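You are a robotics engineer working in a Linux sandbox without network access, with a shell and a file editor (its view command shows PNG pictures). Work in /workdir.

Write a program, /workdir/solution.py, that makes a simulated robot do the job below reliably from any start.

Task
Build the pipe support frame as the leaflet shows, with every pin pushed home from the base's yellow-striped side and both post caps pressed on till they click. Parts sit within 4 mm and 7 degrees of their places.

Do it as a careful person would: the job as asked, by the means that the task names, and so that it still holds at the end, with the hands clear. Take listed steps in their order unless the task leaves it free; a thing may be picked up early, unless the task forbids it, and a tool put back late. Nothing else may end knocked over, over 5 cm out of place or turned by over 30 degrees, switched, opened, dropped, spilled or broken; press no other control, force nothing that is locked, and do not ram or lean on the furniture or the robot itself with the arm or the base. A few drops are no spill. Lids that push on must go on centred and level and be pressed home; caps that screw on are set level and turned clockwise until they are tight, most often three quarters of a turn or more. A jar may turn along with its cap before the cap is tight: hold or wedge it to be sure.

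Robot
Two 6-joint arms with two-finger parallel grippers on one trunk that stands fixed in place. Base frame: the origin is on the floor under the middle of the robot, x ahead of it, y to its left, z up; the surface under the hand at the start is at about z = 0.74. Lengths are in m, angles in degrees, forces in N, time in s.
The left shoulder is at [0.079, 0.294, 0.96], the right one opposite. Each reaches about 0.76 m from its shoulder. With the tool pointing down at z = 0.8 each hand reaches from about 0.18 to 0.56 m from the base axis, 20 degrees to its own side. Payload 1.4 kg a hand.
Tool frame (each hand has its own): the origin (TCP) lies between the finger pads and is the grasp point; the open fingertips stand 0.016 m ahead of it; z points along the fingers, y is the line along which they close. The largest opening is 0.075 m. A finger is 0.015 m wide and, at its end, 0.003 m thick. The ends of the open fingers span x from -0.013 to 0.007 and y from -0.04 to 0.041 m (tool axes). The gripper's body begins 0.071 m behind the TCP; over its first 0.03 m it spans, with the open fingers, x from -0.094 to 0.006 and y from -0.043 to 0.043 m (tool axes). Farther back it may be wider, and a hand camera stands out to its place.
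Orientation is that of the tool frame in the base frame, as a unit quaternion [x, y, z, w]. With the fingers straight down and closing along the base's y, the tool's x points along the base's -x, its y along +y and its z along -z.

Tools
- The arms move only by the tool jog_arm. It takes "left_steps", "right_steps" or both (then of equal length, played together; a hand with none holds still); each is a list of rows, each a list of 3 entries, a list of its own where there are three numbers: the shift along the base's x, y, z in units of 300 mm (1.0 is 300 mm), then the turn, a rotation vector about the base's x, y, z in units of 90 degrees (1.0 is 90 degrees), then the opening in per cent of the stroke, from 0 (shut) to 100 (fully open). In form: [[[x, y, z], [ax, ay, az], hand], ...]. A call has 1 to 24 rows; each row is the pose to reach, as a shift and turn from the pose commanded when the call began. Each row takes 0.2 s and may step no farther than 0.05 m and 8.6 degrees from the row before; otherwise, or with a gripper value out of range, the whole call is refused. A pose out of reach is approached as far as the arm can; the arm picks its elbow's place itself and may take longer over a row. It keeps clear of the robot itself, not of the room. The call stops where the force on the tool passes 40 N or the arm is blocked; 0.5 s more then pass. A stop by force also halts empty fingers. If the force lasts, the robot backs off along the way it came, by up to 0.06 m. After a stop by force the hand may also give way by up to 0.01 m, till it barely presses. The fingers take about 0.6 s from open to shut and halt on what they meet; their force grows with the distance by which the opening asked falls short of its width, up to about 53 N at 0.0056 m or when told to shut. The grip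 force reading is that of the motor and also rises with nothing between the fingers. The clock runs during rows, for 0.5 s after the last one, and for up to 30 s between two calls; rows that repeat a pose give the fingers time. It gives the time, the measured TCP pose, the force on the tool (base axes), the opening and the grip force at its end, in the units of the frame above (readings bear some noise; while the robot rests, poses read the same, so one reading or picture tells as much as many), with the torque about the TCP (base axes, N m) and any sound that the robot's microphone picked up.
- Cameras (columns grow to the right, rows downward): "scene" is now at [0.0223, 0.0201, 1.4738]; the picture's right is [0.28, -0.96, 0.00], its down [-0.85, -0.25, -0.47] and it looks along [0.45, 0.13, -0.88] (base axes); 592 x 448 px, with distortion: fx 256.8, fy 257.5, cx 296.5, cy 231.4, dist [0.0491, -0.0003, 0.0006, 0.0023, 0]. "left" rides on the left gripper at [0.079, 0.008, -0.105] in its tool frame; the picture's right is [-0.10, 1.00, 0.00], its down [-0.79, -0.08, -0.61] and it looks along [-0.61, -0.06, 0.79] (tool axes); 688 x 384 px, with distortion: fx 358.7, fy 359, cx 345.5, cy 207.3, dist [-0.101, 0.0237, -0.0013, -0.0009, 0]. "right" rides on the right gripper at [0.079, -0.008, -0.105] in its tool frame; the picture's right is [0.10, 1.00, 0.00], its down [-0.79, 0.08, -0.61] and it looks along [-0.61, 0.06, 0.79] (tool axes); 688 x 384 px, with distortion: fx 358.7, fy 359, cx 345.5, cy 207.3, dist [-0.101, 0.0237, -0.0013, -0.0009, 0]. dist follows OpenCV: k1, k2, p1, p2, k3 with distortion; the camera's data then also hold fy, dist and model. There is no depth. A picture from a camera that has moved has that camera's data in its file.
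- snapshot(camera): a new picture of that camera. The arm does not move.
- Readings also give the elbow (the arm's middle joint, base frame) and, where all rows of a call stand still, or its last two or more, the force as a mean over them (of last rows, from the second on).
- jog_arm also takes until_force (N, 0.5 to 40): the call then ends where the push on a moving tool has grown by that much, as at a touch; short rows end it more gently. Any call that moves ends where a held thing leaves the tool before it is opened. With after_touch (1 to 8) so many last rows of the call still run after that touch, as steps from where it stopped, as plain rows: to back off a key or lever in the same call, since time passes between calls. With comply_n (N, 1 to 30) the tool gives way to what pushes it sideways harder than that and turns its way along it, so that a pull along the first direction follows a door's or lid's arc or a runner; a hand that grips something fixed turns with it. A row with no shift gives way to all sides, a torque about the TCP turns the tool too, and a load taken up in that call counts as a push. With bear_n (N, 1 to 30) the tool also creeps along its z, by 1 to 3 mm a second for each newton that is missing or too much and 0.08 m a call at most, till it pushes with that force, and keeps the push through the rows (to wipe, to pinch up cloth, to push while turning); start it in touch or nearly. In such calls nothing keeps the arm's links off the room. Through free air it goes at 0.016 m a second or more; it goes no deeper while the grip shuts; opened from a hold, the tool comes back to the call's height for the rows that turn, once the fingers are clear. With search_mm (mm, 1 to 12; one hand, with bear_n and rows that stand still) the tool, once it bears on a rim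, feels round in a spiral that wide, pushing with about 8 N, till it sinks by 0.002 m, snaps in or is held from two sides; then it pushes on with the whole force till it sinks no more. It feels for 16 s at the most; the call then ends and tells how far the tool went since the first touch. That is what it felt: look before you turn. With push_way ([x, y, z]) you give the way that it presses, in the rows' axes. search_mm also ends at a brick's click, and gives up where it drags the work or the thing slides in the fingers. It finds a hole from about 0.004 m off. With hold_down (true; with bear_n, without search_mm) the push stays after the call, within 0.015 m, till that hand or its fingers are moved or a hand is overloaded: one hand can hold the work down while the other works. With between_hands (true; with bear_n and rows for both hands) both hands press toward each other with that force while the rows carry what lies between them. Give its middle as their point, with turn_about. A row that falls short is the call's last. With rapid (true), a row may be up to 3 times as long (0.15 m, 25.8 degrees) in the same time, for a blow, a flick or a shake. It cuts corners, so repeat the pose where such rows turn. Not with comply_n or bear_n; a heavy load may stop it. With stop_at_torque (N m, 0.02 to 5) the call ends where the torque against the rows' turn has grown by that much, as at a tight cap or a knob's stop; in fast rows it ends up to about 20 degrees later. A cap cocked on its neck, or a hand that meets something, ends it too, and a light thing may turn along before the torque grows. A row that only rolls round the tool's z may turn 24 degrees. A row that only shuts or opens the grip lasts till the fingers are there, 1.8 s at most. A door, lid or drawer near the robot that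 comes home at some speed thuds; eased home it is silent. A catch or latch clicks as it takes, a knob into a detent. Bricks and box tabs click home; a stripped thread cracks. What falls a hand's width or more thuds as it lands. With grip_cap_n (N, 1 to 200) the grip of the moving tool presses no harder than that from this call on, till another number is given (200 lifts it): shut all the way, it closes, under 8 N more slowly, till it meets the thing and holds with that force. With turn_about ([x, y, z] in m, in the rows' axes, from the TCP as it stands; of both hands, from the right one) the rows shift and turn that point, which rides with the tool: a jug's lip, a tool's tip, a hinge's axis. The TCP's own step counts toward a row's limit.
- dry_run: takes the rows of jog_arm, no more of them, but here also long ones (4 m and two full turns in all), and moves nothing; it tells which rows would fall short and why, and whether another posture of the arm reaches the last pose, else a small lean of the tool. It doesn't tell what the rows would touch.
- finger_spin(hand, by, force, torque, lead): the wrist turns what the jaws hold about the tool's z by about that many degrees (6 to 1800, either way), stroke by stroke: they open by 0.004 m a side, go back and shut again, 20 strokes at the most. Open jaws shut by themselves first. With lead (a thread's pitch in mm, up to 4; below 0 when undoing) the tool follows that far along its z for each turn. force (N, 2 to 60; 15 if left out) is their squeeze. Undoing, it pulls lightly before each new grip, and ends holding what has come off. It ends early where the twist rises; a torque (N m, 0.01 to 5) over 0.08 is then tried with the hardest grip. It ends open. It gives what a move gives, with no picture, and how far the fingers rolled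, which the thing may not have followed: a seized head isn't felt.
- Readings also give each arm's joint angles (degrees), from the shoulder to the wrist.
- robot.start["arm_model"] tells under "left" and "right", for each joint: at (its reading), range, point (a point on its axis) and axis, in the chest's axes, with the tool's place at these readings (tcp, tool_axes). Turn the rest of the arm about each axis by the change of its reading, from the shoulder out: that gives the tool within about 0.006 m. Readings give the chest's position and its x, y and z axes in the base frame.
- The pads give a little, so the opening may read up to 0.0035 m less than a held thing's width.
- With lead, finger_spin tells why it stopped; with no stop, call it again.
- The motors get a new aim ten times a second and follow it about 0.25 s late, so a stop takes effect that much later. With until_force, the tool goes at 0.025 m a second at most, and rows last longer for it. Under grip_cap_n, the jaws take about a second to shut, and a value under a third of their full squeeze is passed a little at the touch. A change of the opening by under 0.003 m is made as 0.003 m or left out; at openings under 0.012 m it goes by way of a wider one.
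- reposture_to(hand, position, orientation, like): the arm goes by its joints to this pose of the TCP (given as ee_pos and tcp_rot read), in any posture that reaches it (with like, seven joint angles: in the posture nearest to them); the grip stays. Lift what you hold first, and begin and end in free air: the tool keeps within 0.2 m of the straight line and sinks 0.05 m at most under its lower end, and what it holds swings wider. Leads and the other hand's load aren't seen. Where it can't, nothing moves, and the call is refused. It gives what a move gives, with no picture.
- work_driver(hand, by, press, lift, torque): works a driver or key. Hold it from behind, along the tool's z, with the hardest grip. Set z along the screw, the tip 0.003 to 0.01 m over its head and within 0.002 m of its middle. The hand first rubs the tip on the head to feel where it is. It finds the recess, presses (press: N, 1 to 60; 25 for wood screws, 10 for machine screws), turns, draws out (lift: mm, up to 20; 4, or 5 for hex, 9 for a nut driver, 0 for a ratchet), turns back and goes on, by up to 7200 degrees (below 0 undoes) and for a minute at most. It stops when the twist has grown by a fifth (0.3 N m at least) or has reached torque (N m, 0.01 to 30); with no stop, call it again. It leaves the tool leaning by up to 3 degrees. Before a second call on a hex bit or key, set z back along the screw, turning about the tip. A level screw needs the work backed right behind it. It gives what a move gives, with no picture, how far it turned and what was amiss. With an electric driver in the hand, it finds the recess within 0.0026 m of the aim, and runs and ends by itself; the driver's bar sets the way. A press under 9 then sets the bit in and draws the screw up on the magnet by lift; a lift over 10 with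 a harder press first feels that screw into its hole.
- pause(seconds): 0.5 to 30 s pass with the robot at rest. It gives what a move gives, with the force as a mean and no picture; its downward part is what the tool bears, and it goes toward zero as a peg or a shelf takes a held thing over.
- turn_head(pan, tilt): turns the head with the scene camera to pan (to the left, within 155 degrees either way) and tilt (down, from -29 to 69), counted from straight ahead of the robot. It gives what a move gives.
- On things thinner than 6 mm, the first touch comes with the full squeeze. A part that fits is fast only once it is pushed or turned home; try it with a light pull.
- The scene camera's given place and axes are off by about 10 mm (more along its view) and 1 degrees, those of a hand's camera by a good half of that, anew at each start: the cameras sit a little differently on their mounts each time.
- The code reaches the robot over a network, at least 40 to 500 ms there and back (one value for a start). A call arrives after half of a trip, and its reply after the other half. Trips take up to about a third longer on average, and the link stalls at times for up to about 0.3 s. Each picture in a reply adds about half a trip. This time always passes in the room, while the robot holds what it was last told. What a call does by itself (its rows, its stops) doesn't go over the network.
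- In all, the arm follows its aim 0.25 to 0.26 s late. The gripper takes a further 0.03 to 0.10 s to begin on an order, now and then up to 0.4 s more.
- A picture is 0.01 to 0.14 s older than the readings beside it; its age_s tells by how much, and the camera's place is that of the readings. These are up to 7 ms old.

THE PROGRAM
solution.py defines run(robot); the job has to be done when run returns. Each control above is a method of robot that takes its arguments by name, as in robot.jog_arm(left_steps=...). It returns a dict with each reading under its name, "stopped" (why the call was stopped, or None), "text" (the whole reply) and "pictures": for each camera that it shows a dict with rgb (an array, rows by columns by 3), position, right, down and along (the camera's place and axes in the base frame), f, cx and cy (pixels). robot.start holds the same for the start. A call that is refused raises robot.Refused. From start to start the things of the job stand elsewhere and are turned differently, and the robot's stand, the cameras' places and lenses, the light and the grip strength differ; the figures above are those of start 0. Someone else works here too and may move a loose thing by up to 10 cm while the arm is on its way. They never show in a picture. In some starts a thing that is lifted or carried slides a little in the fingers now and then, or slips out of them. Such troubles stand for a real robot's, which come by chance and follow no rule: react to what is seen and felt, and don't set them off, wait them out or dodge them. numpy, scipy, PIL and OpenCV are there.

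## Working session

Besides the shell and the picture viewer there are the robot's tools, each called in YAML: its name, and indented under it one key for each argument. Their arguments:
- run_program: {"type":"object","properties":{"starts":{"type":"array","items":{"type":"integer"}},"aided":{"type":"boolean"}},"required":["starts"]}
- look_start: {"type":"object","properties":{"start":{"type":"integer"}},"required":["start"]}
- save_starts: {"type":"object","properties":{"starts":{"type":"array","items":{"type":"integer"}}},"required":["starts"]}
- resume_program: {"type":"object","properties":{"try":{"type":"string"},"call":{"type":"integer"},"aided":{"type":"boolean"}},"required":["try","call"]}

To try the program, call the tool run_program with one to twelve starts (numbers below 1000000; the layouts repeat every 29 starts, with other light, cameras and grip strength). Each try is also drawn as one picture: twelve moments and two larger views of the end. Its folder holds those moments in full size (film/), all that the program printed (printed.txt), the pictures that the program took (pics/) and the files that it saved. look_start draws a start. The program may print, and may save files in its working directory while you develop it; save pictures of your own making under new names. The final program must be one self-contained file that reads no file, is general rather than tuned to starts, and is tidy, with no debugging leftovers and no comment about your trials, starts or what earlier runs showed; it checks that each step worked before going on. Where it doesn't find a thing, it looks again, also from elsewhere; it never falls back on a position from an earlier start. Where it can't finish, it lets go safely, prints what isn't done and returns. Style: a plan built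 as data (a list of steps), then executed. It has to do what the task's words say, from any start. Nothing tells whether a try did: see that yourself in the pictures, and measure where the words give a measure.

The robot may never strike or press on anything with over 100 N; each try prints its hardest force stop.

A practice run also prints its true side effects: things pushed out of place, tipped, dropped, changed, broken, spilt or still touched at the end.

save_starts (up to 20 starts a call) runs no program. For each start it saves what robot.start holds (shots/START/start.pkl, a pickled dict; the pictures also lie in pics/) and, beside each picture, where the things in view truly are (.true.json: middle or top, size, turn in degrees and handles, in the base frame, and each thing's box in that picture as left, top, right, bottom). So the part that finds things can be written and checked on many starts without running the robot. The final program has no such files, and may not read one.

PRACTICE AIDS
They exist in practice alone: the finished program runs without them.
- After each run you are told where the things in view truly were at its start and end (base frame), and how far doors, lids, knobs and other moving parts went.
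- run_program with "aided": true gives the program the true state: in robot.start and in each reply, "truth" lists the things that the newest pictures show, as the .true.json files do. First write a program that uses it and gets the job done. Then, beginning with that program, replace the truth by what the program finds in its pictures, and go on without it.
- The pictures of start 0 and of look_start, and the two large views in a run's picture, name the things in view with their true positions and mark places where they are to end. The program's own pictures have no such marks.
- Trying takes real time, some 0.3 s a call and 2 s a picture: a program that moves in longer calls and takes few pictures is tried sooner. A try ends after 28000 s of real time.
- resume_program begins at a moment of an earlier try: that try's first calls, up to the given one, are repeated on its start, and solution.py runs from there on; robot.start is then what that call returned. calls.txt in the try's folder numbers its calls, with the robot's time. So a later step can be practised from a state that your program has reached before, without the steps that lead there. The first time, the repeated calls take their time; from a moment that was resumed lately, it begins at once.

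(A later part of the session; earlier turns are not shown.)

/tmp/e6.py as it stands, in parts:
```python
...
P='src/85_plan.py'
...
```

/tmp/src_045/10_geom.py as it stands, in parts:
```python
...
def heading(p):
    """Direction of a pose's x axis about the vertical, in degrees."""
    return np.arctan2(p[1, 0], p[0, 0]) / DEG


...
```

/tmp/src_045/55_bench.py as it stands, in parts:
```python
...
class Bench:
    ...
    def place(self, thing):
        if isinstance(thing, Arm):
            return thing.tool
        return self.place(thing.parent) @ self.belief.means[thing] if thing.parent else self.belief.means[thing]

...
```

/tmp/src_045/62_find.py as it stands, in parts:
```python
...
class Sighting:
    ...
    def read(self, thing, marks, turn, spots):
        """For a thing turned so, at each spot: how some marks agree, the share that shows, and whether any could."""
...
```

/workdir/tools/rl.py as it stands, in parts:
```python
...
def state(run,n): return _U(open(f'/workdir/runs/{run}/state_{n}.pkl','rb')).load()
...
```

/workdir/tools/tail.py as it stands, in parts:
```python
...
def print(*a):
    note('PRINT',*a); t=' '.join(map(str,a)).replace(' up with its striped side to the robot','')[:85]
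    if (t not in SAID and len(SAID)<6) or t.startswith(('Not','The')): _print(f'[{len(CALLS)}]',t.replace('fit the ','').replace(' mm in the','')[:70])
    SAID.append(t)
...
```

View /workdir/view/a.png

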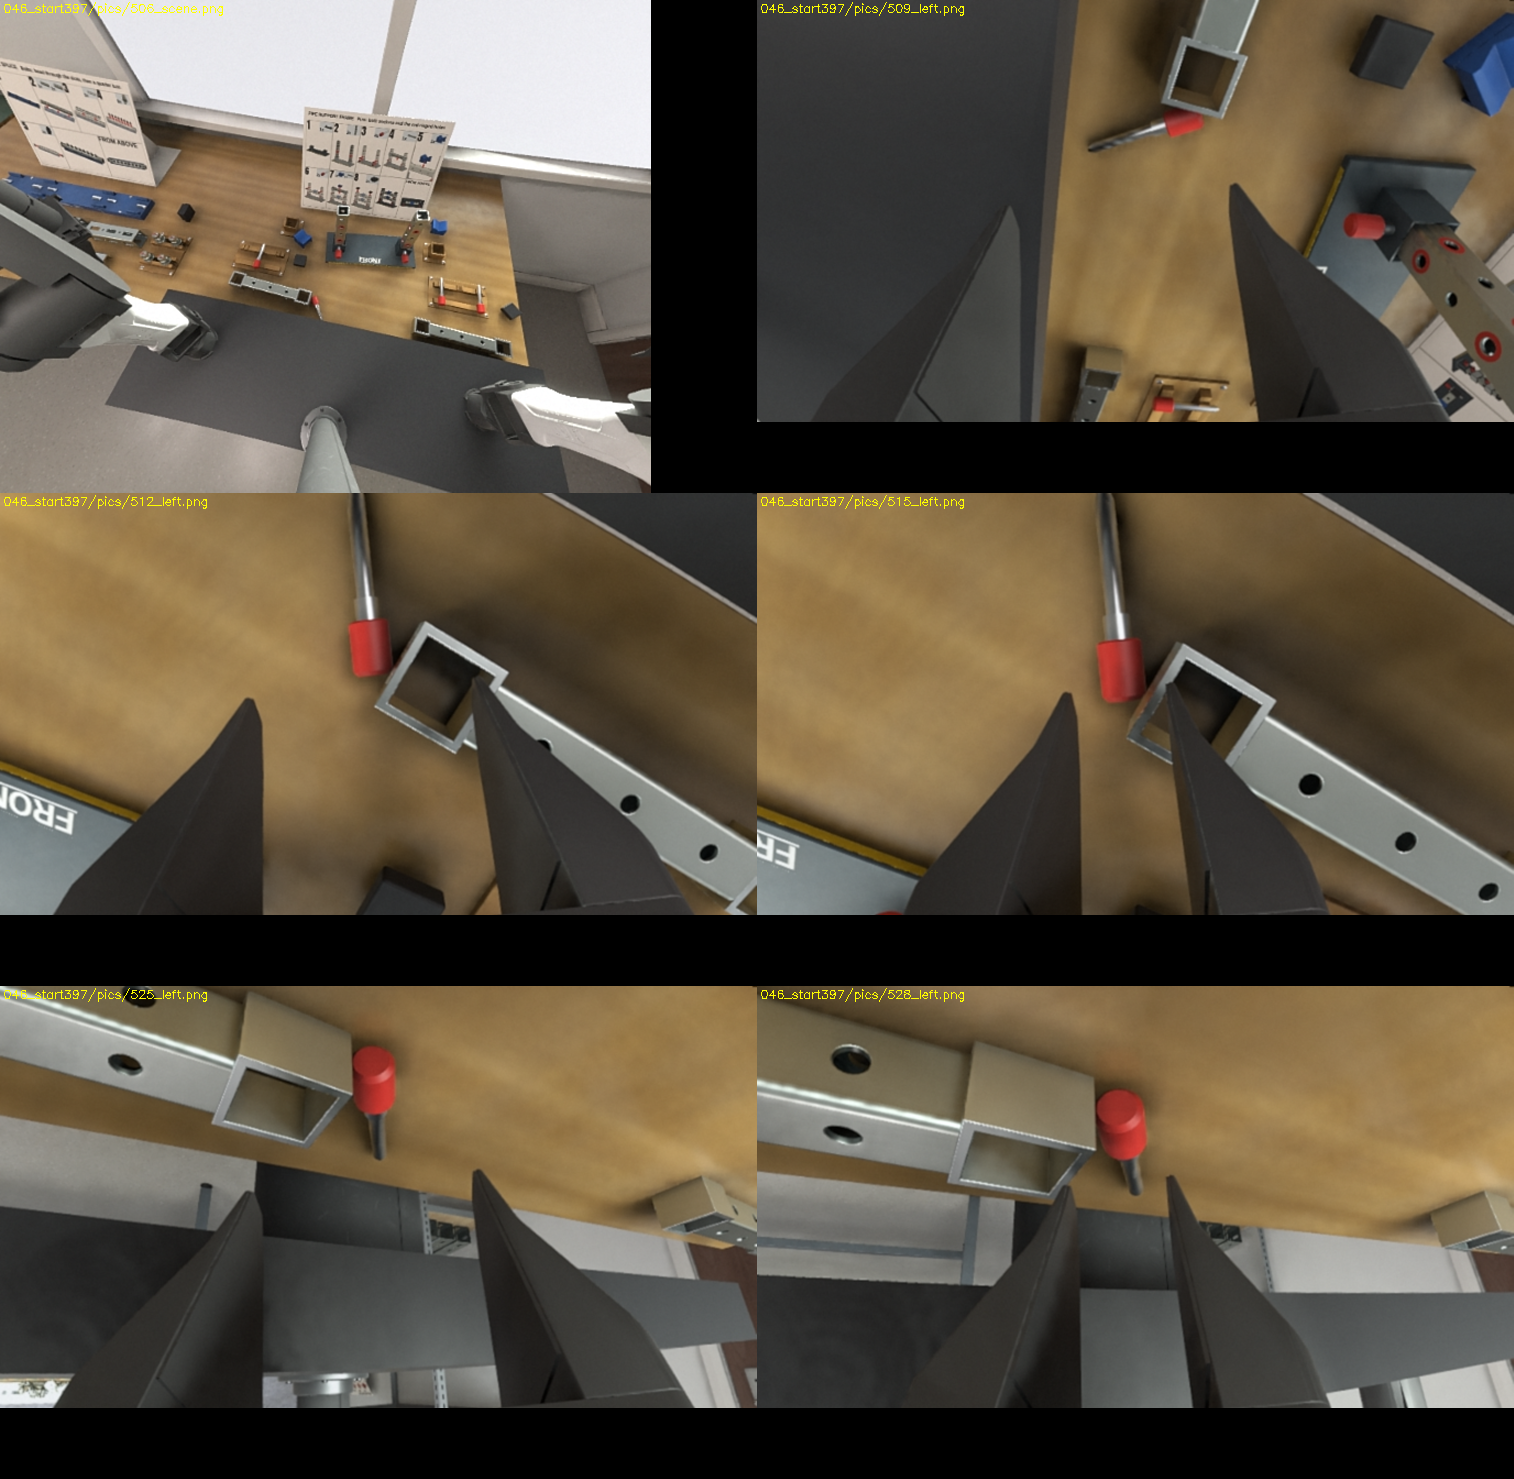

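```bash
cd /workdir && ls runs/046_start397/state*; tools/py - <<'E'
exec(open('tools/rl.py').read())
np.set_printoptions(precision=3)
for n in (456,471):
    b,loc=state('046_start397',n)
    print(n)
    for t in b.bench.things:
        if t.kind in('bar','pin') and t.loose: P=b.bench.place(t); print(t.kind,P[:3,3],round(heading(P)),t.credit)
E
grep -n " bar" runs/046_start397/notes.txt | awk -F'[][]' '$2<470' | cut -c1-200 | tail -50
```

```text
runs/046_start397/state_456.pkl
runs/046_start397/state_471.pkl
runs/046_start397/state_485.pkl
runs/046_start397/state_554.pkl
runs/046_start397/state_756.pkl
runs/046_start397/state_781.pkl
runs/046_start397/state_799.pkl
runs/046_start397/state_821.pkl
runs/046_start397/state_942.pkl
456
pin [0.338 0.284 0.765] 0 1
pin [ 0.34  -0.266  0.763] 0 1
pin [ 0.341 -0.37   0.764] 0 1
bar [0.242 0.255 0.739] 89 1
bar [ 0.22  -0.313  0.74 ] 87 1
471
pin [0.338 0.284 0.765] 0 1
pin [ 0.34  -0.266  0.763] 0 1
pin [ 0.341 -0.37   0.764] 0 1
bar [0.242 0.255 0.739] 89 1
bar [ 0.22  -0.313  0.74 ] 87 1
pin [0.211 0.071 0.748] -148 1
11:[6]   search 6 bar new FOUND c0 [0.24, 0.22, 0.74] y88 t0 n421 sup 0.77 sur 8 col 0.96 sh 1.00 ok | [0.248, 0.22, 0.74] y92 t0 n422 sup 0.78 sur 12 col 0.96 sh 1.00 ok
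12:[6]   search 6 bar new FOUND c0 [0.22, -0.316, 0.74] y92 t0 n421 sup 0.72 sur 8 col 0.81 sh 0.95 ok | [0.216, -0.316, 0.74] y88 t0 n421 sup 0.72 sur 9 col 0.81 sh 0.95 ok
24:[8]    fit 8 left bar  n42 sup 0.82 sur 4.1 fr 2.8 FEW [-4.5  5.8 -0.6 -0.   0.  -0.6]
28:[10]    fit 10 left bar  n316 sup 0.78 sur 9.4 fr 1.8 [-2.9  4.5 -1.7 -0.4 -0.  -0.5]
32:[12]    fit 12 left bar  n194 sup 0.13 sur 8.6 fr 0.0 [ 0.8 -1.9  0.2 -0.1 -0.1 -0.3]
36:[15]    fit 15 left bar  n233 sup 0.86 sur 3.1 fr 0.0 [ 0.9  0.4 -1.1 -0.2  0.1 -0.1]
37:[15]    fit 15 left bar  n19 sup 0.72 sur 0.2 fr 1.2 FEW [0.  0.7 0.1 0.  0.  0.4]
42:[18]    fit 18 left bar  n421 sup 0.73 sur 14.8 fr 0.0 [ 2.4  1.4  1.6  0.2 -0.1 -0.1]
43:[18]    fit 18 left bar  n27 sup 0.66 sur 1.0 fr 0.0 [ 1.3  0.1 -0.6 -0.  -0.1  0.1]
51:[24]    fit 24 right bar  n37 sup 0.94 sur 0.4 fr 0.0 [-0.2  0.3 -0.  -0.   0.  -0. ]
58:[29]    fit 29 right bar  n242 sup 0.77 sur 8.7 fr 2.4 [-2.1  5.9 -0.5  0.  -0.2 -0.9]
63:[31]    fit 31 right bar  n439 sup 0.78 sur 1.1 fr 0.0 [-0.1 -0.2 -0.3 -0.1 -0.1 -0.1]
64:[31]    fit 31 right bar  n156 sup 0.80 sur 7.1 fr 0.0 [ 0.9 -0.5 -0.1 -0.   0.2 -0.3]
68:[34]    fit 34 right bar  n228 sup 0.87 sur 9.8 fr 0.0 [-1.1  0.3  1.7  0.2  0.2 -0.1]
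72:[36]    fit 36 right bar  n304 sup 0.81 sur 1.9 fr 0.0 [ 0.5 -0.3 -0.3 -0.1 -0.  -0. ]
93:[44]   search 44 bar old FOUND c1 [0.22, -0.312, 0.74] y88 t0 n332 sup 0.84 sur 4 col 1.00 sh 1.00 ok | [0.216, -0.312, 0.74] y84 t0 n343 sup 0.84 sur 6 col 1.00 sh 1.00 ok
102:[47]    fit 47 right bar  n191 sup 0.82 sur 5.5 fr 0.0 [ 0.4 -0.2 -1.1 -0.2  0.   0. ]
112:[50]   search 50 bar old FOUND c1 [0.252, 0.24, 0.74] y92 t0 n313 sup 0.68 sur 18 col 0.72 sh 0.80 ok | [0.248, 0.256, 0.74] y92 t0 n318 sup 0.53 sur 3 col 0.62 sh 0.84 no
124:[54]    fit 54 left bar  n31 sup 0.61 sur 5.3 fr 0.9 [ 2.9  1.5  0.  -0.  -0.  -0.1]
136:[56]    fit 56 left bar  n201 sup 0.24 sur 1.0 fr 0.0 [ 0.4  0.1 -0.  -0.   0.  -0.1]
331:[463]    fit 463 left bar  n62 sup 0.33 sur 0.7 fr 0.0 [ 0.2 -0.7  0.  -0.  -0.  -0.1]
332:[463]    fit 463 left bar  n34 sup 0.60 sur 0.0 fr 0.0 [-0.   0.  -0.1 -0.  -0.   0. ]
```

```bash
cd /workdir && cat src/65_survey.py; sed -n 128,254p src/55_bench.py
```

```text
# ---------------------------------------------------------------- knowing where everything is

COUNTS = {"rack": 2, "post": 2, "leaflet": 1, "base": 1, "bar": 2, "holder": 2, "cradle": 2, "cap": 2, "pin": 6}
ORDER = "rack", "pin", "leaflet", "base", "bar", "post", "holder", "cradle", "cap", "pin"
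LANDMARKS = "base", "rack", "bar"
HEAD_VIEWS = (0, 58), (12, 62), (-12, 55)
GRID = 4 * MM
CLOSE = 0.48
JOB_MARGIN = 0.23
LEAST_PATCH, WIDEST_CUT = 0.01, 0.14


@dataclass
class Lie:
    """Some ways in which a kind of thing may lie."""
    rests: list
    yaws: range
    support: float      # the share of its edges that has to show
    stride: int = 1     # how coarsely to look
    tip: float = 0.05   # how far it may tip, in degrees
    two_ways: bool = False
    keys: tuple = (0,)  # the marks of which one has to show
    tries: int = 6      # how many places are fitted
    edges: int = 40     # how many points of its edges have to be in view

    def turns(self):
        return [spin(EZ, yaw) @ rest for rest in self.rests for yaw in self.yaws]

    def doubt(self, mm):
        return spread((mm, mm, 0.3 + self.tip), (self.tip, self.tip, self.yaws.step))


@dataclass
class Find:
    worth: float
    lie: Lie
    place: np.ndarray
    found: Fit
    sure: bool


def leaning_post(degrees):
    height = POST_LENGTH / 2 * abs(np.sin(degrees * DEG)) + POST_HALF * np.cos(degrees * DEG)
    return shift(z=height * MM) @ spin(EY, 90 - degrees) @ shift(z=-POST_LENGTH / 2 * MM)


def leaning_pin(degrees):
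    return shift(z=(PIN_TIP * abs(np.sin(degrees * DEG)) + (2 if degrees > 0 else 8)) * MM) @ spin(EY, degrees)


def heaped(rests, yaw_step, support, edges, stride=1):
    """The ways to lie wholly or partly on something low, such as the base's plate, as a part may after a fall."""
    return [Lie([shift(z=PLATE * MM) @ rest], range(0, 360, yaw_step), support, stride, tip=8, tries=10, edges=edges)
            for rest in rests]


LIES = {
    "rack": [Lie([np.eye(4)], range(-3, 4, 3), 0.4)],
    "post": [Lie(RESTS["post"][:1], range(0, 90, 13), 0.5, keys=(0, 1, 2)),
             Lie([leaning_post(degrees) for degrees in (0, -15, 15, -30, 30, 45)], range(0, 360, 8), 0.58,
                 tip=8, two_ways=True)],
    "leaflet": [Lie([spin(EY, LEAFLET_LEAN)], range(-24, 25, 3), 0.5, stride=2, tip=0.5)],
    "base": [Lie([np.eye(4)], range(0, 360, 5), 0.55, stride=2, two_ways=True)],
    "bar": [Lie(RESTS["bar"][:1], range(0, 180, 4), 0.62), Lie(RESTS["bar"][1:], range(0, 180, 4), 0.66)],
    "holder": [Lie([np.eye(4)], range(-3, 4, 3), 0.4)],
    "cradle": [Lie(RESTS["cradle"][:1], range(0, 180, 15), 0.55),
               *(Lie([rest], range(0, 360, 15), 0.6, tries=18) for rest in RESTS["cradle"][1:])],
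    "cap": [Lie(RESTS["cap"][:1], range(0, 90, 15), 0.65), Lie(RESTS["cap"][1:2], range(0, 90, 15), 0.65),
            Lie(RESTS["cap"][2:], range(0, 360, 15), 0.75, tip=5)],
    "pin": [Lie([RESTS["pin"][0], *map(leaning_pin, (-15, -30, 20))], range(0, 360, 10), 0.55, tip=6)],
}
HEAPED = {"bar": heaped([spin(EY, 6) @ rest for rest in RESTS["bar"]], 6, 0.66, 250, stride=2),
          "cradle": heaped(RESTS["cradle"], 15, 0.68, 90),
          "cap": heaped(RESTS["cap"], 15, 0.85, 90),
          "pin": heaped([RESTS["pin"][0], leaning_pin(-15)], 10, 0.65, 90)}
IN_RACK = Lie([np.eye(4)], range(0, 1, 3), 0.5, tip=1)


class Surveyor:
    def __init__(self, bench):
        self.bench, self.belief = bench, bench.belief
        self.head_views, self.vacated, self.upset = itertools.cycle(HEAD_VIEWS), [], False
        self.casts = {picture.arm: colour_cast(picture) for picture in bench.lenses.values()}
        self.grid = np.array([[(x, y, TABLE) for y in np.arange(-0.8, 0.8, GRID)] for x in np.arange(0.12, 0.85, GRID)])

    def sight(self, picture):
        return Sighting(self.bench, picture, self.casts[picture.arm])

    def map_table(self, sighting):
        """Takes the table top to be the least rectangle round its wood, which the things on it may cut into patches."""
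        wood = sighting.read(None, Marks(WOOD, 1, [NOWHERE]), np.eye(4), self.grid.reshape(-1, 3))[0] > 0.3
        wood = cv2.morphologyEx(wood.reshape(self.grid.shape[:2]).astype(np.uint8), cv2.MORPH_OPEN, np.ones((5, 5)))
        patches = cv2.connectedComponents(wood)[1]
        wood &= np.bincount(patches.flat)[patches] > LEAST_PATCH / GRID ** 2
        if not wood.any():
            raise Setback("the table isn't to be seen")
        groups = wood * cv2.connectedComponents(cv2.dilate(wood, np.ones((int(WIDEST_CUT / GRID),) * 2)))[1]
        top = self.grid[groups == 1 + np.bincount(groups.flat)[1:].argmax(), :2]
        self.bench.table_edges = ConvexHull(cv2.boxPoints(cv2.minAreaRect(top.astype(np.float32)))).equations

    def fence_off(self):
        """Keeps the hands off the other job, which lies beyond the left rack."""
        end = max(self.bench.place(rack)[1, 3] for rack in self.bench.of_kind("rack")) + JOB_MARGIN
        self.bench.table_edges = np.vstack([self.bench.table_edges, (0, 1, 0.04 - end)])
        self.bench.keep_out = [(np.eye(4), np.array([((0, 1), (end, 1), (TABLE, TABLE + 0.06)),
                                                     ((0.35, 1), (end + 0.15, 1), (TABLE, TABLE + 0.3))]))]

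    def candidates(self, sighting, thing):
        """For each way in which the thing may lie, the likeliest first: that way, and places that its colours suit."""
        if thing.kind == "pin":
            seats = [self.bench.place(rack) @ seat for rack in self.bench.of_kind("rack") for seat in RACK_SEATS]
            yield IN_RACK, [seat for seat in seats if np.prod(sighting.rate(thing, seat)) > 0.1]
            if len(self.bench.of_kind("post")) < COUNTS["post"]:
                return
        kinds = "base", "bar", "holder", thing.kind, {"holder": "rack", "post": "pin"}.get(thing.kind)
        others = [other for other in self.bench.things if other is not thing and other.kind in kinds]
        obstacles = Obstacles([(shift(z=-2.5 * MM) @ place, bulk) for place, bulk in self.bench.bodies(others)])
        core = 0.85 * thing.shape.skin
        for lie in LIES[thing.kind] + (HEAPED.get(thing.kind, []) if self.upset and sighting.picture.arm else []):
            spots = self.grid[::lie.stride, ::lie.stride].reshape(-1, 3)
            places = sighting.likely_places(thing, lie, spots[self.bench.table_room(spots) > -0.03])
            apart = (place for place in places if obstacles.room([(place[None], core, 0)])[0] > -2 * MM)
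            turns = (np.eye(4), REVERSALS[thing.kind]) if lie.two_ways else (np.eye(4),)
            yield lie, (place @ turn for place in itertools.islice(apart, lie.tries) for turn in turns)

    def appraise(self, sighting, thing, lie, place):
        """Fits a thing near a place that its colours suit; gives None if the picture doesn't bear it out."""
        bench, picture, camera = self.bench, sighting.picture, sighting.camera
        sight = place[:3, 3] - camera[:3, 3]
        cov = lie.doubt(3 * lie.stride) + block_diag(np.outer(sight, sight) / 80 ** 2, spread(0, (0.7, 0.7, 0))[3:, 3:])
        bench.screen_off(picture, camera, bench.screens(picture.arm, [thing]), place, thing.shape, 20)
        shape = FULL_RACK if thing.kind == "rack" else thing.shape
        found = fit(picture, shape, inverse(camera) @ place, in_axes(place, cov))
        score, share = sighting.rate(thing, camera @ found.place)
        close = bool(picture.arm) and np.linalg.norm(sight) < CLOSE
        needed = lie.support * (1 if picture.arm else 0 if lie is IN_RACK else 0.9)
        if share > 0.4 and score > 0.3 and found.support >= needed and found.points > lie.edges:
            lead = sighting.lead(thing, camera @ found.place) if lie.two_ways else 0
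            sure = close and share > 0.6 and (lead > 0.3 or not lie.two_ways)
            return Find(found.worth + 0.5 * score + 0.3 * share + 0.2 * min(lead, 0), lie, place, found, sure)

    def search(self, sighting, thing):
        """Puts a thing where a picture shows it best; gives whether it does show it."""
        best, known = None, thing in self.bench.things and thing.kind != "leaflet"
        for lie, places in self.candidates(sighting, thing):
            finds = [find for place in places if (find := self.appraise(sighting, thing, lie, place))
                     and (find.sure or not known or gap(place, self.bench.place(thing))[0] < 0.015)]
            find = max(finds, key=lambda find: find.worth, default=None)
            if find and (not best or find.worth > best.worth + (0.12 if find.sure else 0.25)):
                best = find
            if best and (best.worth > (1.55 if best.sure else 1.3) or lie is IN_RACK):
                break
        if best and (best.sure or not known):
            self.bench.put(thing, None, best.place, in_axes(best.place, best.lie.doubt(30)))
            guess = self.bench.eye(sighting.picture).inverse() @ self.bench.guess(thing)
            self.belief.learn(guess, best.found, FIT_FLOOR if best.sure else spread(2, 1.5))
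            thing.credit = int(best.sure or thing.kind in ("rack", "leaflet"))
            sighting.redraw()
        return bool(best)

    def review(self, sighting, thing):
        """Checks a thing against a picture. One that isn't sure is found afresh from close by, or given up."""
        place = self.bench.place(thing)
        score, share = sighting.rate(thing, place)
        close = sighting.picture.arm and np.linalg.norm((sighting.camera - place)[:3, 3]) < CLOSE
        if share > 0.7 and score < 0.1 and (close or not sighting.picture.arm):
            thing.credit = min(thing.credit, 0) - 1
        if share > 0.7 and thing.credit < 1 and (close or thing.kind == "leaflet") and not self.search(sighting, thing):
            thing.credit -= 1
            if thing.credit < -2:
                self.vacated.append(place[:3, 3])
                self.bench.lose(thing)
                sighting.redraw()

    def scan(self, sighting, kinds=ORDER):
        """Checks the things of some kinds against a picture, and looks in it for those that are missing."""
        for kind in kinds:
            for thing in self.bench.of_kind(kind):
                if thing.parent is None and (kind not in ("rack", "holder") or thing.credit < 1):
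                    self.review(sighting, thing)
            while sum(thing.credit >= 0 for thing in self.bench.of_kind(kind)) < COUNTS[kind]:
                if not self.search(sighting, Thing(kind)):
                    break
            if sum(thing.credit > 0 for thing in self.bench.of_kind(kind)) >= COUNTS[kind]:
                for thing in self.bench.of_kind(kind):
                    if thing.credit < 1:
                        self.bench.lose(thing)
                        sighting.redraw()

    def unknown(self):
        """The layer over the table in which things may stand unseen, and distances to look from."""
        posts = self.bench.of_kind("post")
        tall = sum(post.credit > 0 or self.bench.place(post)[2, 2] > 0.9 for post in posts) < COUNTS["post"]
        layer = np.array([((0.17, 1), (-1, 1), (TABLE, TABLE + (POST_LENGTH * MM if tall else 0.04)))])
        return [(np.eye(4), layer)], np.array((0.36, 0.43) if tall else (0.27, 0.33))

    def overview(self):
        pan, tilt = next(self.head_views)
        self.bench.robot.turn_head(pan=pan, tilt=tilt)
        return self.sight(self.bench.snap())

    def first_look(self):
        """Takes both hands up and aside, and finds what the scene camera can."""
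        for arm in self.bench.arms:
            if not arm.parked:
                arm.glide(shift(z=max(0, 0.99 - arm.tool[2, 3])) @ arm.tool)
                arm.swing(arm.solve(arm.parking))
        sighting = self.overview()
        self.map_table(sighting)
        self.scan(sighting, ["rack"])
        if self.bench.of_kind("rack"):
            self.fence_off()
        self.scan(sighting)
        for kind in ("rack", "base", "leaflet"):
            if len(self.bench.of_kind(kind)) < COUNTS[kind]:
                raise Setback(f"a {kind} isn't to be seen")

    def calibrate(self):
        """Lets each hand's camera look at the bench from unlike postures, which shows the flaws of its arm."""
        bench = self.bench
        base = bench.of_kind("base")[0]
        for arm in bench.arms:
            bench.other(arm).park()
            rack = max(bench.of_kind("rack"), key=lambda thing: arm.side * bench.place(thing)[1, 3])
            visited, pictures, seen = [], [], 0
            for target in (base, base, rack, base, rack, base):
                layer, distances = self.unknown()
                tools = bench.viewpoints(arm, bench.place(target)[:3, 3], distances + 0.04, layer)
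                joints = arm.solve(tools)
                if visited:
                    novelty = np.linalg.norm(joints[:, None] - visited, axis=2).min(axis=1)
                else:
                    novelty = -np.linalg.norm(joints - arm.joints, axis=1)
                if len(tools):
                    arm.travel(tools[novelty.argmax()], layer)
                visited.append(arm.joints)
                pictures.append(bench.snap(arm))
                if bench.measure(pictures[-1], target):
                    seen += 1
                    for thing in bench.things:
                        if thing is not target and thing.kind in LANDMARKS:
                            bench.measure(pictures[-1], thing)
            bench.measure_hand(arm, pictures)
            if seen < 3:
                raise Setback(f"the {arm.name} hand's camera doesn't find the base")
        bench.caution = 1

    def peer_at(self, shape, place):
        """Scans a hand's picture from where as much as can be of a shape at place would show."""
        bench, point = self.bench, apply(place, shape.skin.mean(axis=0))
        there = [thing for thing in bench.things if thing.shape is shape and gap(bench.place(thing), place)[0] < MM]
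        views, (layer, distances) = [], self.unknown()
        for arm in bench.arms:
            picture, screens = bench.lenses[arm.name], bench.screens(arm, there)
            tools = bench.viewpoints(arm, point, distances, layer) if arm.side * point[1] > -0.1 else []
            for tool in tools:
                camera = tool @ self.belief.means[arm, "camera"]
                bench.screen_off(picture, camera, screens, place, shape)
                share = Outline(picture, shape, inverse(camera) @ place).share
                views.append((share - 0.3 * gap(tool, arm.tool)[0] + 0.15 * bench.rng.random(), arm, tool))
        if views:
            _, arm, tool = max(views, key=lambda view: view[0])
            bench.other(arm).park()
            arm.reopen(STROKE)
            arm.travel(tool, layer)
            picture = bench.snap(arm)
            for thing in bench.things:
                if thing.credit > 0 and thing.kind != "leaflet":
                    bench.measure(picture, thing)
            self.scan(self.sight(picture), [kind for kind in ORDER if kind != "leaflet"])

    def look_closer(self):
        """Looks at each thing that isn't sure from close by, and then all over the table while a part is missing."""
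        bench = self.bench
        sweep = self.grid[33::45, ::55].reshape(-1, 3)
        sweep = sorted(sweep[bench.table_room(sweep) > -0.03], key=lambda point: point[1])
        tries = Counter()
        for _ in range(40):
            unsure = [thing for thing in bench.things if thing.credit < 1 and tries[thing] < 4]
            if unsure:
                hand = min(bench.arms, key=lambda arm: arm.parked).tool
                thing = min(unsure, key=lambda thing: gap(bench.place(thing), hand)[0])
                tries[thing] += 1
                self.peer_at(thing.shape, bench.place(thing))
            elif sweep and any(len(bench.of_kind(kind)) < COUNTS[kind] for kind in (*GRIPS, "holder")):
                self.peer_at(SHAPES["cap"], pose((self.vacated or sweep).pop()))
            else:
                break
        self.vacated = []

    def look_round(self):
        """Takes stock anew after a setback, in which a part may have fallen."""
        self.upset = True
        self.scan(self.overview())
        self.look_closer()
        """A picture by a hand's camera, or by the scene camera."""
        name = arm.name if arm else "scene"
        picture = self.lenses[name] = Picture(self.robot.snapshot(camera=name)["pictures"][name], arm)
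        return picture

    def eye(self, picture):
        return picture.arm.camera() if picture.arm else self.belief.fixed(picture.given) @ self.belief["scene"]

    def screens(self, arm, but=()):
        """What may stand between the arm's camera and a thing, other than its own hand."""
        found = [(self.place(thing), thing.shape.solids, 0.8 * MM) for thing in self.things if thing not in but]
        for other in self.arms:
            if other is not arm:
                limbs = other.bodies()[1:]
                found.append((other.tool, hand_solids(round(other.width)), 3 * MM))
                found += [(place, [Solid(list(itertools.product(*bulk[0])))], 0) for place, bulk in limbs]
        return found + [(np.eye(4), [STAND], 3 * MM)]

    def screen_off(self, picture, camera, screens, place, shape, slack=0.0):
        """Tells the picture which of the screens may hide a shape at place from a camera."""
        back = inverse(camera)
        picture.blockers = []
        if picture.arm:
            hand = inverse(self.belief.means[picture.arm, "camera"])
            picture.blockers.append((hand, hand_solids(round(picture.arm.width)), 1.2 * MM))
        target = apply(back @ place, shape.skin)
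        seen = picture.project(target)
        low, high, far = seen.min(axis=0) - 8 - slack, seen.max(axis=0) + 8 + slack, target[:, 2].max()
        for where, solids, margin in screens:
            corners = apply(back @ where, np.vstack([solid.corners for solid in solids]))
            pixels = picture.project(corners)
            if corners[:, 2].min() < far and corners[:, 2].max() > 0 and (
                    corners[:, 2].min() < 0.02 or ((pixels.max(axis=0) > low) & (pixels.min(axis=0) < high)).all()):
                picture.blockers.append((back @ where, solids, margin))

    def match(self, picture, thing, slack=0):
        """Fits a thing in a picture; slack is the covariance of a move that it may have made."""
        eye = self.eye(picture)
        guess = eye.inverse() @ self.guess(thing)
        self.screen_off(picture, eye.mean, self.screens(picture.arm, [thing]), self.place(thing), thing.shape, 40)
        return fit(picture, thing.shape, guess.mean, self.belief.doubt(guess) + FIT_FLOOR + slack)

    def measure(self, picture, thing):
        """Refines a thing's pose from a picture. Gives None if too little of it shows, else whether it is there."""
        found = self.match(picture, thing)
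        if found.points < 12 + 15 * found.freedom:
            return None
        if found.support < SUPPORT[thing.kind] or found.worth < SUPPORT[thing.kind] - 0.04 or found.surprise > 30:
            return False
        self.belief.learn(self.eye(picture).inverse() @ self.guess(thing), found, FIT_FLOOR)
        return True

    def follow(self, pictures, thing, slack):
        """Looks whether a thing has made a move of covariance slack, and takes that over. Gives whether it has."""
        means, start = self.belief.means, self.belief.means[thing]
        back = start @ inverse(self.place(thing))
        options = [back @ self.eye(picture).mean @ self.match(picture, thing, slack).place for picture in pictures]
        scores = []
        for option in (start, *options):
            means[thing] = option
            fits = [self.match(picture, thing, slack / 100) for picture in pictures]
            scores.append(np.mean([found.support * found.points / (found.points + 10) for found in fits]))
        best = int(np.argmax(scores[1:]))
        moved = scores[1 + best] > max(scores[0] + 0.08, SUPPORT[thing.kind] - 0.05)
        means[thing] = options[best] if moved else start
        if moved:
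            self.belief.loosen(thing, slack / 10)
        return moved

    def measure_hand(self, arm, pictures):
        """Learns how the camera sits on the hand, from the two pictures in which the fingers show best."""
        fits = []
        for picture in pictures:
            picture.blockers = []
            fits.append(fit(picture, hand_shape(round(arm.width)), inverse(MOUNTS[arm.name]), MOUNT_DOUBT, 4))
        for found in sorted(fits, key=lambda found: found.support)[-2:]:
            if found.support > 0.6:
                self.belief.learn(self.belief[arm, "camera"].inverse(), found, spread((0.7, 0.3, 1.2), 0.3))

    def look(self, arm, thing, slack, landmarks=()):
        """Takes a picture and measures a thing that may have moved by slack; gives whether it was seen."""
        picture = self.snap(arm)
        for landmark in landmarks:
            self.measure(picture, landmark)
        self.follow([picture], thing, slack)
        if self.measure(picture, thing):
            return True
        self.belief.loosen(thing, slack / 10)
        return bool(self.measure(picture, thing))

    def viewpoints(self, arm, point, distances, more=()):
        """Tool poses, free to take, from which the arm's camera has a point in the part that the fingers leave open."""
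        mount = self.belief.means[arm, "camera"]
        yaws = np.arange(-100, 101, 25) - 25 * arm.side + self.rng.uniform(-12, 12)
        tools = np.array([pose(point) @ tool_turn(yaw, pitch) @ pose(-apply(mount, unit([0, -0.22, 1]) * distance))
                          for yaw in yaws for pitch in (-15, 0, 15, 30, 45) for distance in distances])
        obstacles, margin = self.obstacles(arm, more=more), self.caution * 0.018
        cost = sum(arm.rate(tools[:, None], obstacles, opening, margin, 2 * margin) for opening in (STROKE, 20))
        joints = arm.solve(tools)
        return tools[np.isfinite(cost) & (np.abs(joints[:, 5]) < 100) & (joints[:, 2] > STRETCHED + 4)]

    def best_view(self, arm, point, things, wanted, more=(), unlike=()):
        """The tool pose, unlike some, from which a look at the things leaves least doubt about the wanted guesses."""
        tools = self.viewpoints(arm, point, (0.17, 0.23, 0.31), more)
        tools = tools[[all(gap(tool, other)[1] > 20 for other in unlike) for tool in tools]] if len(tools) else tools
        tools = tools[self.rng.permutation(len(tools))[:36]]
        picture, mount = self.lenses[arm.name], self.belief.means[arm, "camera"]
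        guesses = [self.guess(thing) for thing in things]
        screens = [self.screens(arm, [thing]) for thing in things]
        here, best = arm.joints, (np.inf, None)
        for tool, joints in zip(tools, arm.solve(tools)):
            arm.joints = joints
            eye = arm.camera().inverse()
            arm.joints = here
            slopes, noises = [], []
            for thing, guess, screen in zip(things, guesses, screens):
                self.screen_off(picture, tool @ mount, screen, guess.mean, thing.shape)
                outline = Outline(picture, thing.shape, (eye @ guess).mean)
                if len(outline.at) >= 20:
                    jacobian = outline.jacobian()
                    slopes.append((eye @ guess).slope)
                    noises.append(np.linalg.inv((jacobian.T * outline.weight) @ jacobian + np.eye(6)) + FIT_FLOOR)
            if slopes:
                left = [self.belief.doubt_after(guess, np.vstack(slopes), block_diag(*noises)) for guess in wanted]
                score = max(map(size_of, left)) * (1 + 0.3 * np.linalg.norm((joints - here) * LEVERS))
                best = min(best, (score, tool), key=lambda pair: pair[0])
        return best[1]
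```

```bash
cd /workdir && sed -n 103,137p runs/046_start397/notes.txt | cut -c1-700; ls runs/046_start397/pics | grep png | sort -n | head -24 | tr '\n' ' '; cat tools/svlog.py; sed -n 120,223p src/62_find.py
```

```text
[47]    fit 47 right cradle  n185 sup 0.89 sur 9.1 fr 0.0 [-1.1  1.8  0.1 -0.   0.  -0.1]
[47]   search 47 holder old FOUND c1 [0.472, -0.256, 0.74] y-3 t0 n203 sup 0.72 sur 5 col 0.69 sh 1.00 ok | [0.484, -0.256, 0.74] y3 t0 n203 sup 0.72 sur 14 col 0.69 sh 1.00 ok
[47]   search 47 cap old FOUND c1 [0.328, -0.452, 0.74] y30 t0 n163 sup 0.67 sur 2 col 0.74 sh 0.90 ok | [0.328, -0.46, 0.74] y15 t0 n163 sup 0.67 sur 7 col 0.75 sh 0.90 ok
[47] peer_at cap [0.491, 0.083, 0.74]
[47] travel right [0.395, -0.064, 0.842]
[50]    fit 50 right rack  n104 sup 0.75 sur 5.0 fr 0.0 [-2.6 -0.   1.8  0.1  0.   0.3]
[50]    fit 50 right base  n183 sup 0.82 sur 6.0 fr 0.0 [-1.   0.8  0.9  0.2 -0.1  0. ]
[50]    fit 50 right cradle  n81 sup 0.84 sur 0.5 fr 0.4 [-0.4  0.   0.2 -0.1  0.   0. ]
[50]   search 50 pin old FOUND c1 [0.339, 0.234, 0.763] y0 t0 n195 sup 0.71 sur 2 col 0.89 sh 0.92 ok
[50]   search 50 bar old FOUND c1 [0.252, 0.24, 0.74] y92 t0 n313 sup 0.68 sur 18 col 0.72 sh 0.80 ok | [0.248, 0.256, 0.74] y92 t0 n318 sup 0.53 sur 3 col 0.62 sh 0.84 no
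[50]   search 50 cap old FOUND c1 [0.496, 0.088, 0.74] y30 t0 n165 sup 0.73 sur 2 col 0.96 sh 0.93 ok | [0.492, 0.084, 0.74] y0 t0 n165 sup 0.73 sur 3 col 0.96 sh 0.93 ok
[50] peer_at cradle [0.431, 0.173, 0.74]
[50] travel right [0.16, -0.5, 1.0]
[52] travel left [0.348, 0.24, 0.863]
[54]    fit 54 left rack  n18 sup 0.83 sur 0.4 fr 0.0 [-0.8  0.2 -0.5  0.   0.  -0.1]
[54]    fit 54 left rack  n41 sup 0.51 sur 8.1 fr 0.0 [ 2.2 -0.7  1.1  0.  -0.2 -0.1]
[54]    fit 54 left pin  n159 sup 0.73 sur 10.2 fr 0.0 [ 2.8 -0.1 -0.1  0.  -0.2  0.4]
[54]    fit 54 left pin  n140 sup 0.73 sur 1.7 fr 0.0 [ 0.6 -0.1 -0.4  0.   0.1  0.1]
[54]    fit 54 left pin  n78 sup 0.68 sur 6.5 fr 1.5 [-1.1  2.3 -1.4 -0.   0.2  0.1]
[54]    fit 54 left pin  n158 sup 0.82 sur 1.7 fr 0.0 [ 0.6  0.2  0.2  0.  -0.1  0.2]
[54]    fit 54 left base  n443 sup 0.81 sur 7.1 fr 0.0 [ 0.3 -0.3  1.1  0.1  0.1 -0.1]
[54]    fit 54 left bar  n31 sup 0.61 sur 5.3 fr 0.9 [ 2.9  1.5  0.  -0.  -0.  -0.1]
[54]    fit 54 left holder  n25 sup 0.90 sur 0.1 fr 0.0 [ 0.1  0.  -0.1  0.   0.  -0. ]
[54]    fit 54 left cradle  n29 sup 0.86 sur 0.2 fr 0.0 [-0.   0.2  0.  -0.   0.  -0. ]
[54]    fit 54 left cap  n164 sup 0.72 sur 7.7 fr 0.0 [-2.5 -3.3  1.1  0.  -0.1 -0.4]
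[54]    fit 54 left cap  n87 sup 0.63 sur 2.6 fr 0.0 [-0.1  0.1 -0.8  0.  -0.  -0.1]
[54]   search 54 holder old FOUND c1 [0.48, 0.22, 0.74] y3 t0 n178 sup 0.69 sur 5 col 0.64 sh 0.80 ok | [0.464, 0.22, 0.74] y-3 t0 n178 sup 0.69 sur 11 col 0.67 sh 0.80 ok
[54]   search 54 cradle old FOUND c1 [0.428, 0.172, 0.74] y60 t0 n180 sup 0.83 sur 2 col 1.00 sh 1.00 ok | [0.424, 0.172, 0.74] y30 t0 n180 sup 0.82 sur 10 col 1.00 sh 1.00 ok
[54] peer_at pin [0.339, 0.286, 0.763]
[54] travel left [0.304, 0.311, 0.91]
[56]    fit 56 left rack  n125 sup 0.45 sur 5.3 fr 0.0 [ 0.6  1.9 -0.7  0.3 -0.1  0. ]
[56]    fit 56 left pin  n218 sup 0.76 sur 1.1 fr 0.0 [-0.2  0.6  0.1  0.  -0.1 -0. ]
[56]    fit 56 left base  n208 sup 0.79 sur 4.7 fr 0.0 [-0.5  0.5 -1.1 -0.  -0.   0. ]
[56]    fit 56 left bar  n201 sup 0.24 sur 1.0 fr 0.0 [ 0.4  0.1 -0.  -0.   0.  -0.1]
[56]    fit 56 left post  n80 sup 0.76 sur 1.4 fr 0.0 [ 0.6 -0.6 -0.7 -0.  -0.   0. ]
000_left.png 000_right.png 000_scene.png 008_scene.png 011_left.png 014_left.png 016_left.png 020_left.png 024_left.png 027_left.png 033_right.png 036_right.png 040_right.png 043_right.png 047_right.png 050_right.png 052_right.png 056_right.png 060_right.png 064_right.png 068_right.png 073_left.png 076_left.png 083_right.png # dev: trace of the survey; report against the truth when aided
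_rate=Sighting.rate; RATED=[0,0]
def rate(self,thing,place):
    r=_rate(self,thing,place); RATED[:]=r; return r
Sighting.rate=rate
_fit=fit; LASTFIT=[None]
def fit(*a,**k):
    LASTFIT[0]=_fit(*a,**k); return LASTFIT[0]
_appraise=Surveyor.appraise; TRIED=[]
def appraise(self,s,thing,lie,place):
    r=_appraise(self,s,thing,lie,place); f=LASTFIT[0]
    TRIED.append((f.worth+.5*RATED[0]+.3*RATED[1],f'{xyz(place)} y{heading(place):.0f} t{np.degrees(np.arccos(place[2,2].clip(-1,1))):.0f} n{f.points} sup {f.support:.2f} sur {f.surprise:.0f} col {RATED[0]:.2f} sh {RATED[1]:.2f} {"ok" if r else "no"}'))
    return r
Surveyor.appraise=appraise
_search=Surveyor.search
def search(self,s,thing):
    TRIED.clear(); old=thing in self.bench.things; r=_search(self,s,thing)
    if r or old or TRIED: note('  search',s.picture.call+1,thing.kind,'old' if old else 'new','FOUND c%d'%thing.credit if r else 'none',' | '.join(t for _,t in sorted(TRIED,reverse=True)[:2]))
    return r
Surveyor.search=search
_review=Surveyor.review
def review(self,s,thing):
    c=thing.credit; P=self.bench.place(thing); _review(self,s,thing)
    if thing.credit<c: note('  review',thing.kind,xyz(P),c,'->',thing.credit,np.round(_rate(s,thing,P),2))
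Surveyor.review=review
traced(Surveyor,'peer_at',lambda s,sh,p:f'{[k for k,v in SHAPES.items() if v is sh][0]} {xyz(p)}')
def report(bench):
    T=[]
    for n,k,r in CALLS[::-1]:
        for t in r.get('truth',[]):
            if t['name'] in KIND and not any(u['name']==t['name'] and np.linalg.norm(np.subtract(u['centre'],t['centre']))<.015 for u in T): T.append(t)
    if not T: return
    out=[]; used=set(); mid=lambda th:apply(bench.place(th),EZ*MID[th.kind])
    off=np.median([min((t['centre']-mid(th) for t in T if KIND[t['name']]==th.kind),key=np.linalg.norm,default=np.zeros(3)) for th in bench.things if th.kind in MID],axis=0)
    for th in bench.things:
        if th.kind in MID:
            P=bench.place(th); c=mid(th)+off; d,i=min([(np.linalg.norm(t['centre']-c),i) for i,t in enumerate(T) if KIND[t['name']]==th.kind],default=(9,0))
            if d>.03: out.append(f'FALSE {th.kind} {c.round(2).tolist()}'); continue
            used.add(i); per={'base':360,'post':90,'bar':180,'cradle':180,'cap':90,'pin':360}[th.kind]
            dy=wrap(heading(P)-90*(th.kind=='pin')-T[i]['yaw'],per); tilt=np.degrees(np.arccos(P[2,0 if th.kind=='pin' else 2].clip(-1,1)))
            if d>.006 or abs(dy)>4 or abs(tilt-T[i]['tilt'])>4: out.append(f'{th.kind} d{d/MM:.0f} y{dy:.0f} t{tilt:.0f}/{T[i]["tilt"]}')
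    out+=[f'MISS {KIND[t["name"]]} {np.round(t["centre"],2).tolist()}' for i,t in enumerate(T) if i not in used]
    out+=[f'{k}:{len(bench.of_kind(k))}' for k in COUNTS if len(bench.of_kind(k))!=COUNTS[k]]+([f'unsure {u}'] if 0<len(u:=[t.kind for t in bench.things if t.credit<1])<6 else [])
    R=[bench.place(t)[:2,3] for t in bench.of_kind('rack')]
    out+=[f'FALSE holder {xyz(bench.place(h))}' for h in bench.of_kind('holder') if min(np.linalg.norm(np.abs(bench.place(h)[:2,3]-r)-[.13,.066]) for r in R)>.006]
    _print('survey',(off/MM).round(0),sum(n=='snapshot' for n,_,_ in CALLS),'pics','; '.join(out)); note('survey',out)
            halo(GREY, -2, square(0, 18, CAP_PLUG - 3, CAP_HEIGHT), 5),
            Marks(DARK, 1, lattice((-13, 13), (-13, 13), (10, 16)))],
    "pin": [Marks(RED, 2, lattice((-37, -23), (-3, 3), [0])),
            halo(RED, -1, ((-PIN_TIP, PIN_HEAD), (-8, 8), (-8, 8)), 6),
            Marks(GREY, 2, lattice(np.arange(-12, 37, 6), [0], [0])),
            Marks(BRIGHT_LINE, 1, lattice(np.arange(-12, 37, 6), [0], [0]))],
}


class Sighting:
    """A picture as colours, with what is known to stand at each pixel and how far off."""

    def __init__(self, bench, picture, cast):
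        self.bench, self.picture = bench, picture
        width, height = picture.size
        self.rays = picture.rays(np.mgrid[:height, :width][::-1].reshape(2, -1).T).reshape(height, width, 3)
        self.camera = self.depths = self.owners = None
        self.redraw()
        blur = max(0.7, 1.5 * MM * picture.focal[0] / (self.camera[2, 3] - TABLE + 0.05))
        self.maps, self.glare = colour_maps(picture, cast, blur), (1 + ramp(picture.smooth[..., 1], 232, 250)) / 2

    def redraw(self):
        bench, arm = self.bench, self.picture.arm
        self.camera = bench.eye(self.picture).mean
        self.depths, self.owners = np.full(self.rays.shape[:2], np.inf), np.full(self.rays.shape[:2], -1)
        screens = bench.screens(arm) + ([(arm.tool, hand_solids(round(arm.width)), MM)] if arm else [])
        for owner, (place, solids, margin) in enumerate(screens):
            local = inverse(place) @ self.camera
            for solid in solids if solids is not SHAPES["rack"].solids else ():
                corners = apply(inverse(local), solid.corners)
                pixels = self.picture.project(corners)
                low, high = np.maximum([pixels.min(axis=0) - 12, pixels.max(axis=0) + 12], 0).astype(int)
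                window = np.s_[low[1]:high[1], low[0]:high[0]] if corners[:, 2].min() > 0.02 else np.s_[:, :]
                rays = self.rays[window]
                if rays.size and corners[:, 2].max() > 0:
                    depths = 2 * solid.entry(local[:3, 3], apply(local, 2 * rays.reshape(-1, 3)), margin + 2 * MM)
                    depths = depths.reshape(rays.shape[:2])
                    self.owners[window][depths < self.depths[window]] = owner
                    self.depths[window] = np.minimum(self.depths[window], depths)

    def read(self, thing, marks, turn, spots):
        """For a thing turned so, at each spot: how some marks agree, the share that shows, and whether any could."""
        eye = (self.camera[:3, 3] - spots - turn[:3, 3]) @ turn[:3, :3]
        facing = np.all([unit(eye) @ normal.T >= marks.slant * normal.any(axis=1) for normal in marks.normals], axis=0)
        points = apply(inverse(self.camera) @ turn, marks.points) + (spots @ self.camera[:3, :3])[:, None]
        pixels = np.rint(self.picture.project(points)).astype(int)
        inside = np.clip(pixels, 0, self.picture.size - 1)
        at = inside[..., 1], inside[..., 0]
        free = self.depths[at] > (points[..., 2] if marks.colour in WEARERS else 9)
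        wearers = [i for i, other in enumerate(self.bench.things) if other.kind in WEARERS.get(marks.colour, ())]
        free &= ~np.isin(self.owners[at], wearers)
        if thing in self.bench.things:
            free |= self.owners[at] == self.bench.things.index(thing)
        shows = facing & free & (inside == pixels).all(axis=2) & (points[..., 2] > 0.02)
        agreement = self.maps[marks.colour][at] * np.sign(marks.weight)
        if marks.colour in (WOOD, GREY):
            agreement += self.glare[at] * np.maximum(0.4 - agreement, 0)
        shares = shows / np.maximum(facing.sum(axis=1, keepdims=True), 1)
        return (agreement * shares).sum(axis=1) * abs(marks.weight), shares.sum(axis=1), facing.any(axis=1)

    def rate(self, thing, place):
        """How well the colours that show agree with a thing at place (-1 to 1), and the share of it that shows."""
        scores, shares, live = np.hstack([self.read(thing, marks, place, NOWHERE[None]) for marks in MARKS[thing.kind]])
        weights = live * np.abs([marks.weight for marks in MARKS[thing.kind]])
        return scores.sum() / max(shares @ weights, 1e-6), min(shares[0], shares @ weights / weights.sum())

    def lead(self, thing, place):
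        """By how much (-2 to 2) the colours favour a thing at place over the same thing reversed."""
        if thing.kind == "base":
            return sum(self.read(thing, marks, place, NOWHERE[None])[0][0] for marks in LETTERING) / 0.7
        local = inverse(self.camera) @ place
        local = settle(self.picture, DRILLING, local, local, spread(20, (10, 10, 2))).place
        return self.footing(local) - self.footing(local @ REVERSALS["post"])

    def footing(self, local):
        """How plainly (-1 to 1) a post's metal goes on past its first hole as it does at the foot: 24 mm, not 20."""
        face = min((local @ turn for turn in turns_about(EZ, 4)), key=lambda face: face[:3, 0] @ face[:3, 3])
        heights = POST_HOLES[0] - np.array((16, 22, 27))
        points = apply(face, np.array(lattice([POST_HALF], (-8, -4, 0, 4, 8), heights)) * MM)
        shows = self.picture.shows(points).reshape(-1, 3).all(axis=1)
        pixels = self.picture.project(points).reshape(-1, 3, 2)
        metal, between, beyond = np.swapaxes(np.log(self.picture.sample(pixels) + 8), 0, 1)
        plain = np.minimum(np.linalg.norm(pixels[:, 0] - pixels[:, 2], axis=1) / 8, 1) ** 2
        step = beyond - metal
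        likeness = ((beyond + metal - 2 * between) * step).sum(axis=1) / ((step ** 2).sum(axis=1) + 0.1)
        return np.mean(shows * plain * np.clip(likeness, -1, 1))

    def likely_places(self, thing, lie, spots):
        """Unlike places whose colours suit a thing, the best first, among a lie's turns at some spots."""
        found, every = [], MARKS[thing.kind]
        seen = self.picture.project(apply(inverse(self.camera), spots))
        spots = spots[((seen > -30) & (seen < self.picture.size + 30)).all(axis=1)]
        for turn in lie.turns():
            keys = [self.read(thing, every[key], turn, spots)[0] / every[key].weight for key in lie.keys]
            live = spots[np.max(keys, axis=0) > 0.2]
            scores = sum(self.read(thing, marks, turn, live)[0] for marks in every)
            found += [(scores[i], turn, live[i]) for i in np.argsort(-scores)[:40]]
        places, total = [], sum(abs(marks.weight) for marks in every)
        for score, turn, spot in sorted(found, key=lambda entry: -entry[0])[:1500]:
            place = pose(spot) @ turn
            unlike = (np.abs(apply(place - other, thing.shape.skin)).max() > 0.012 for other in places)
            if score > 0.15 * total and all(unlike):
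                places.append(place)
                yield place
```

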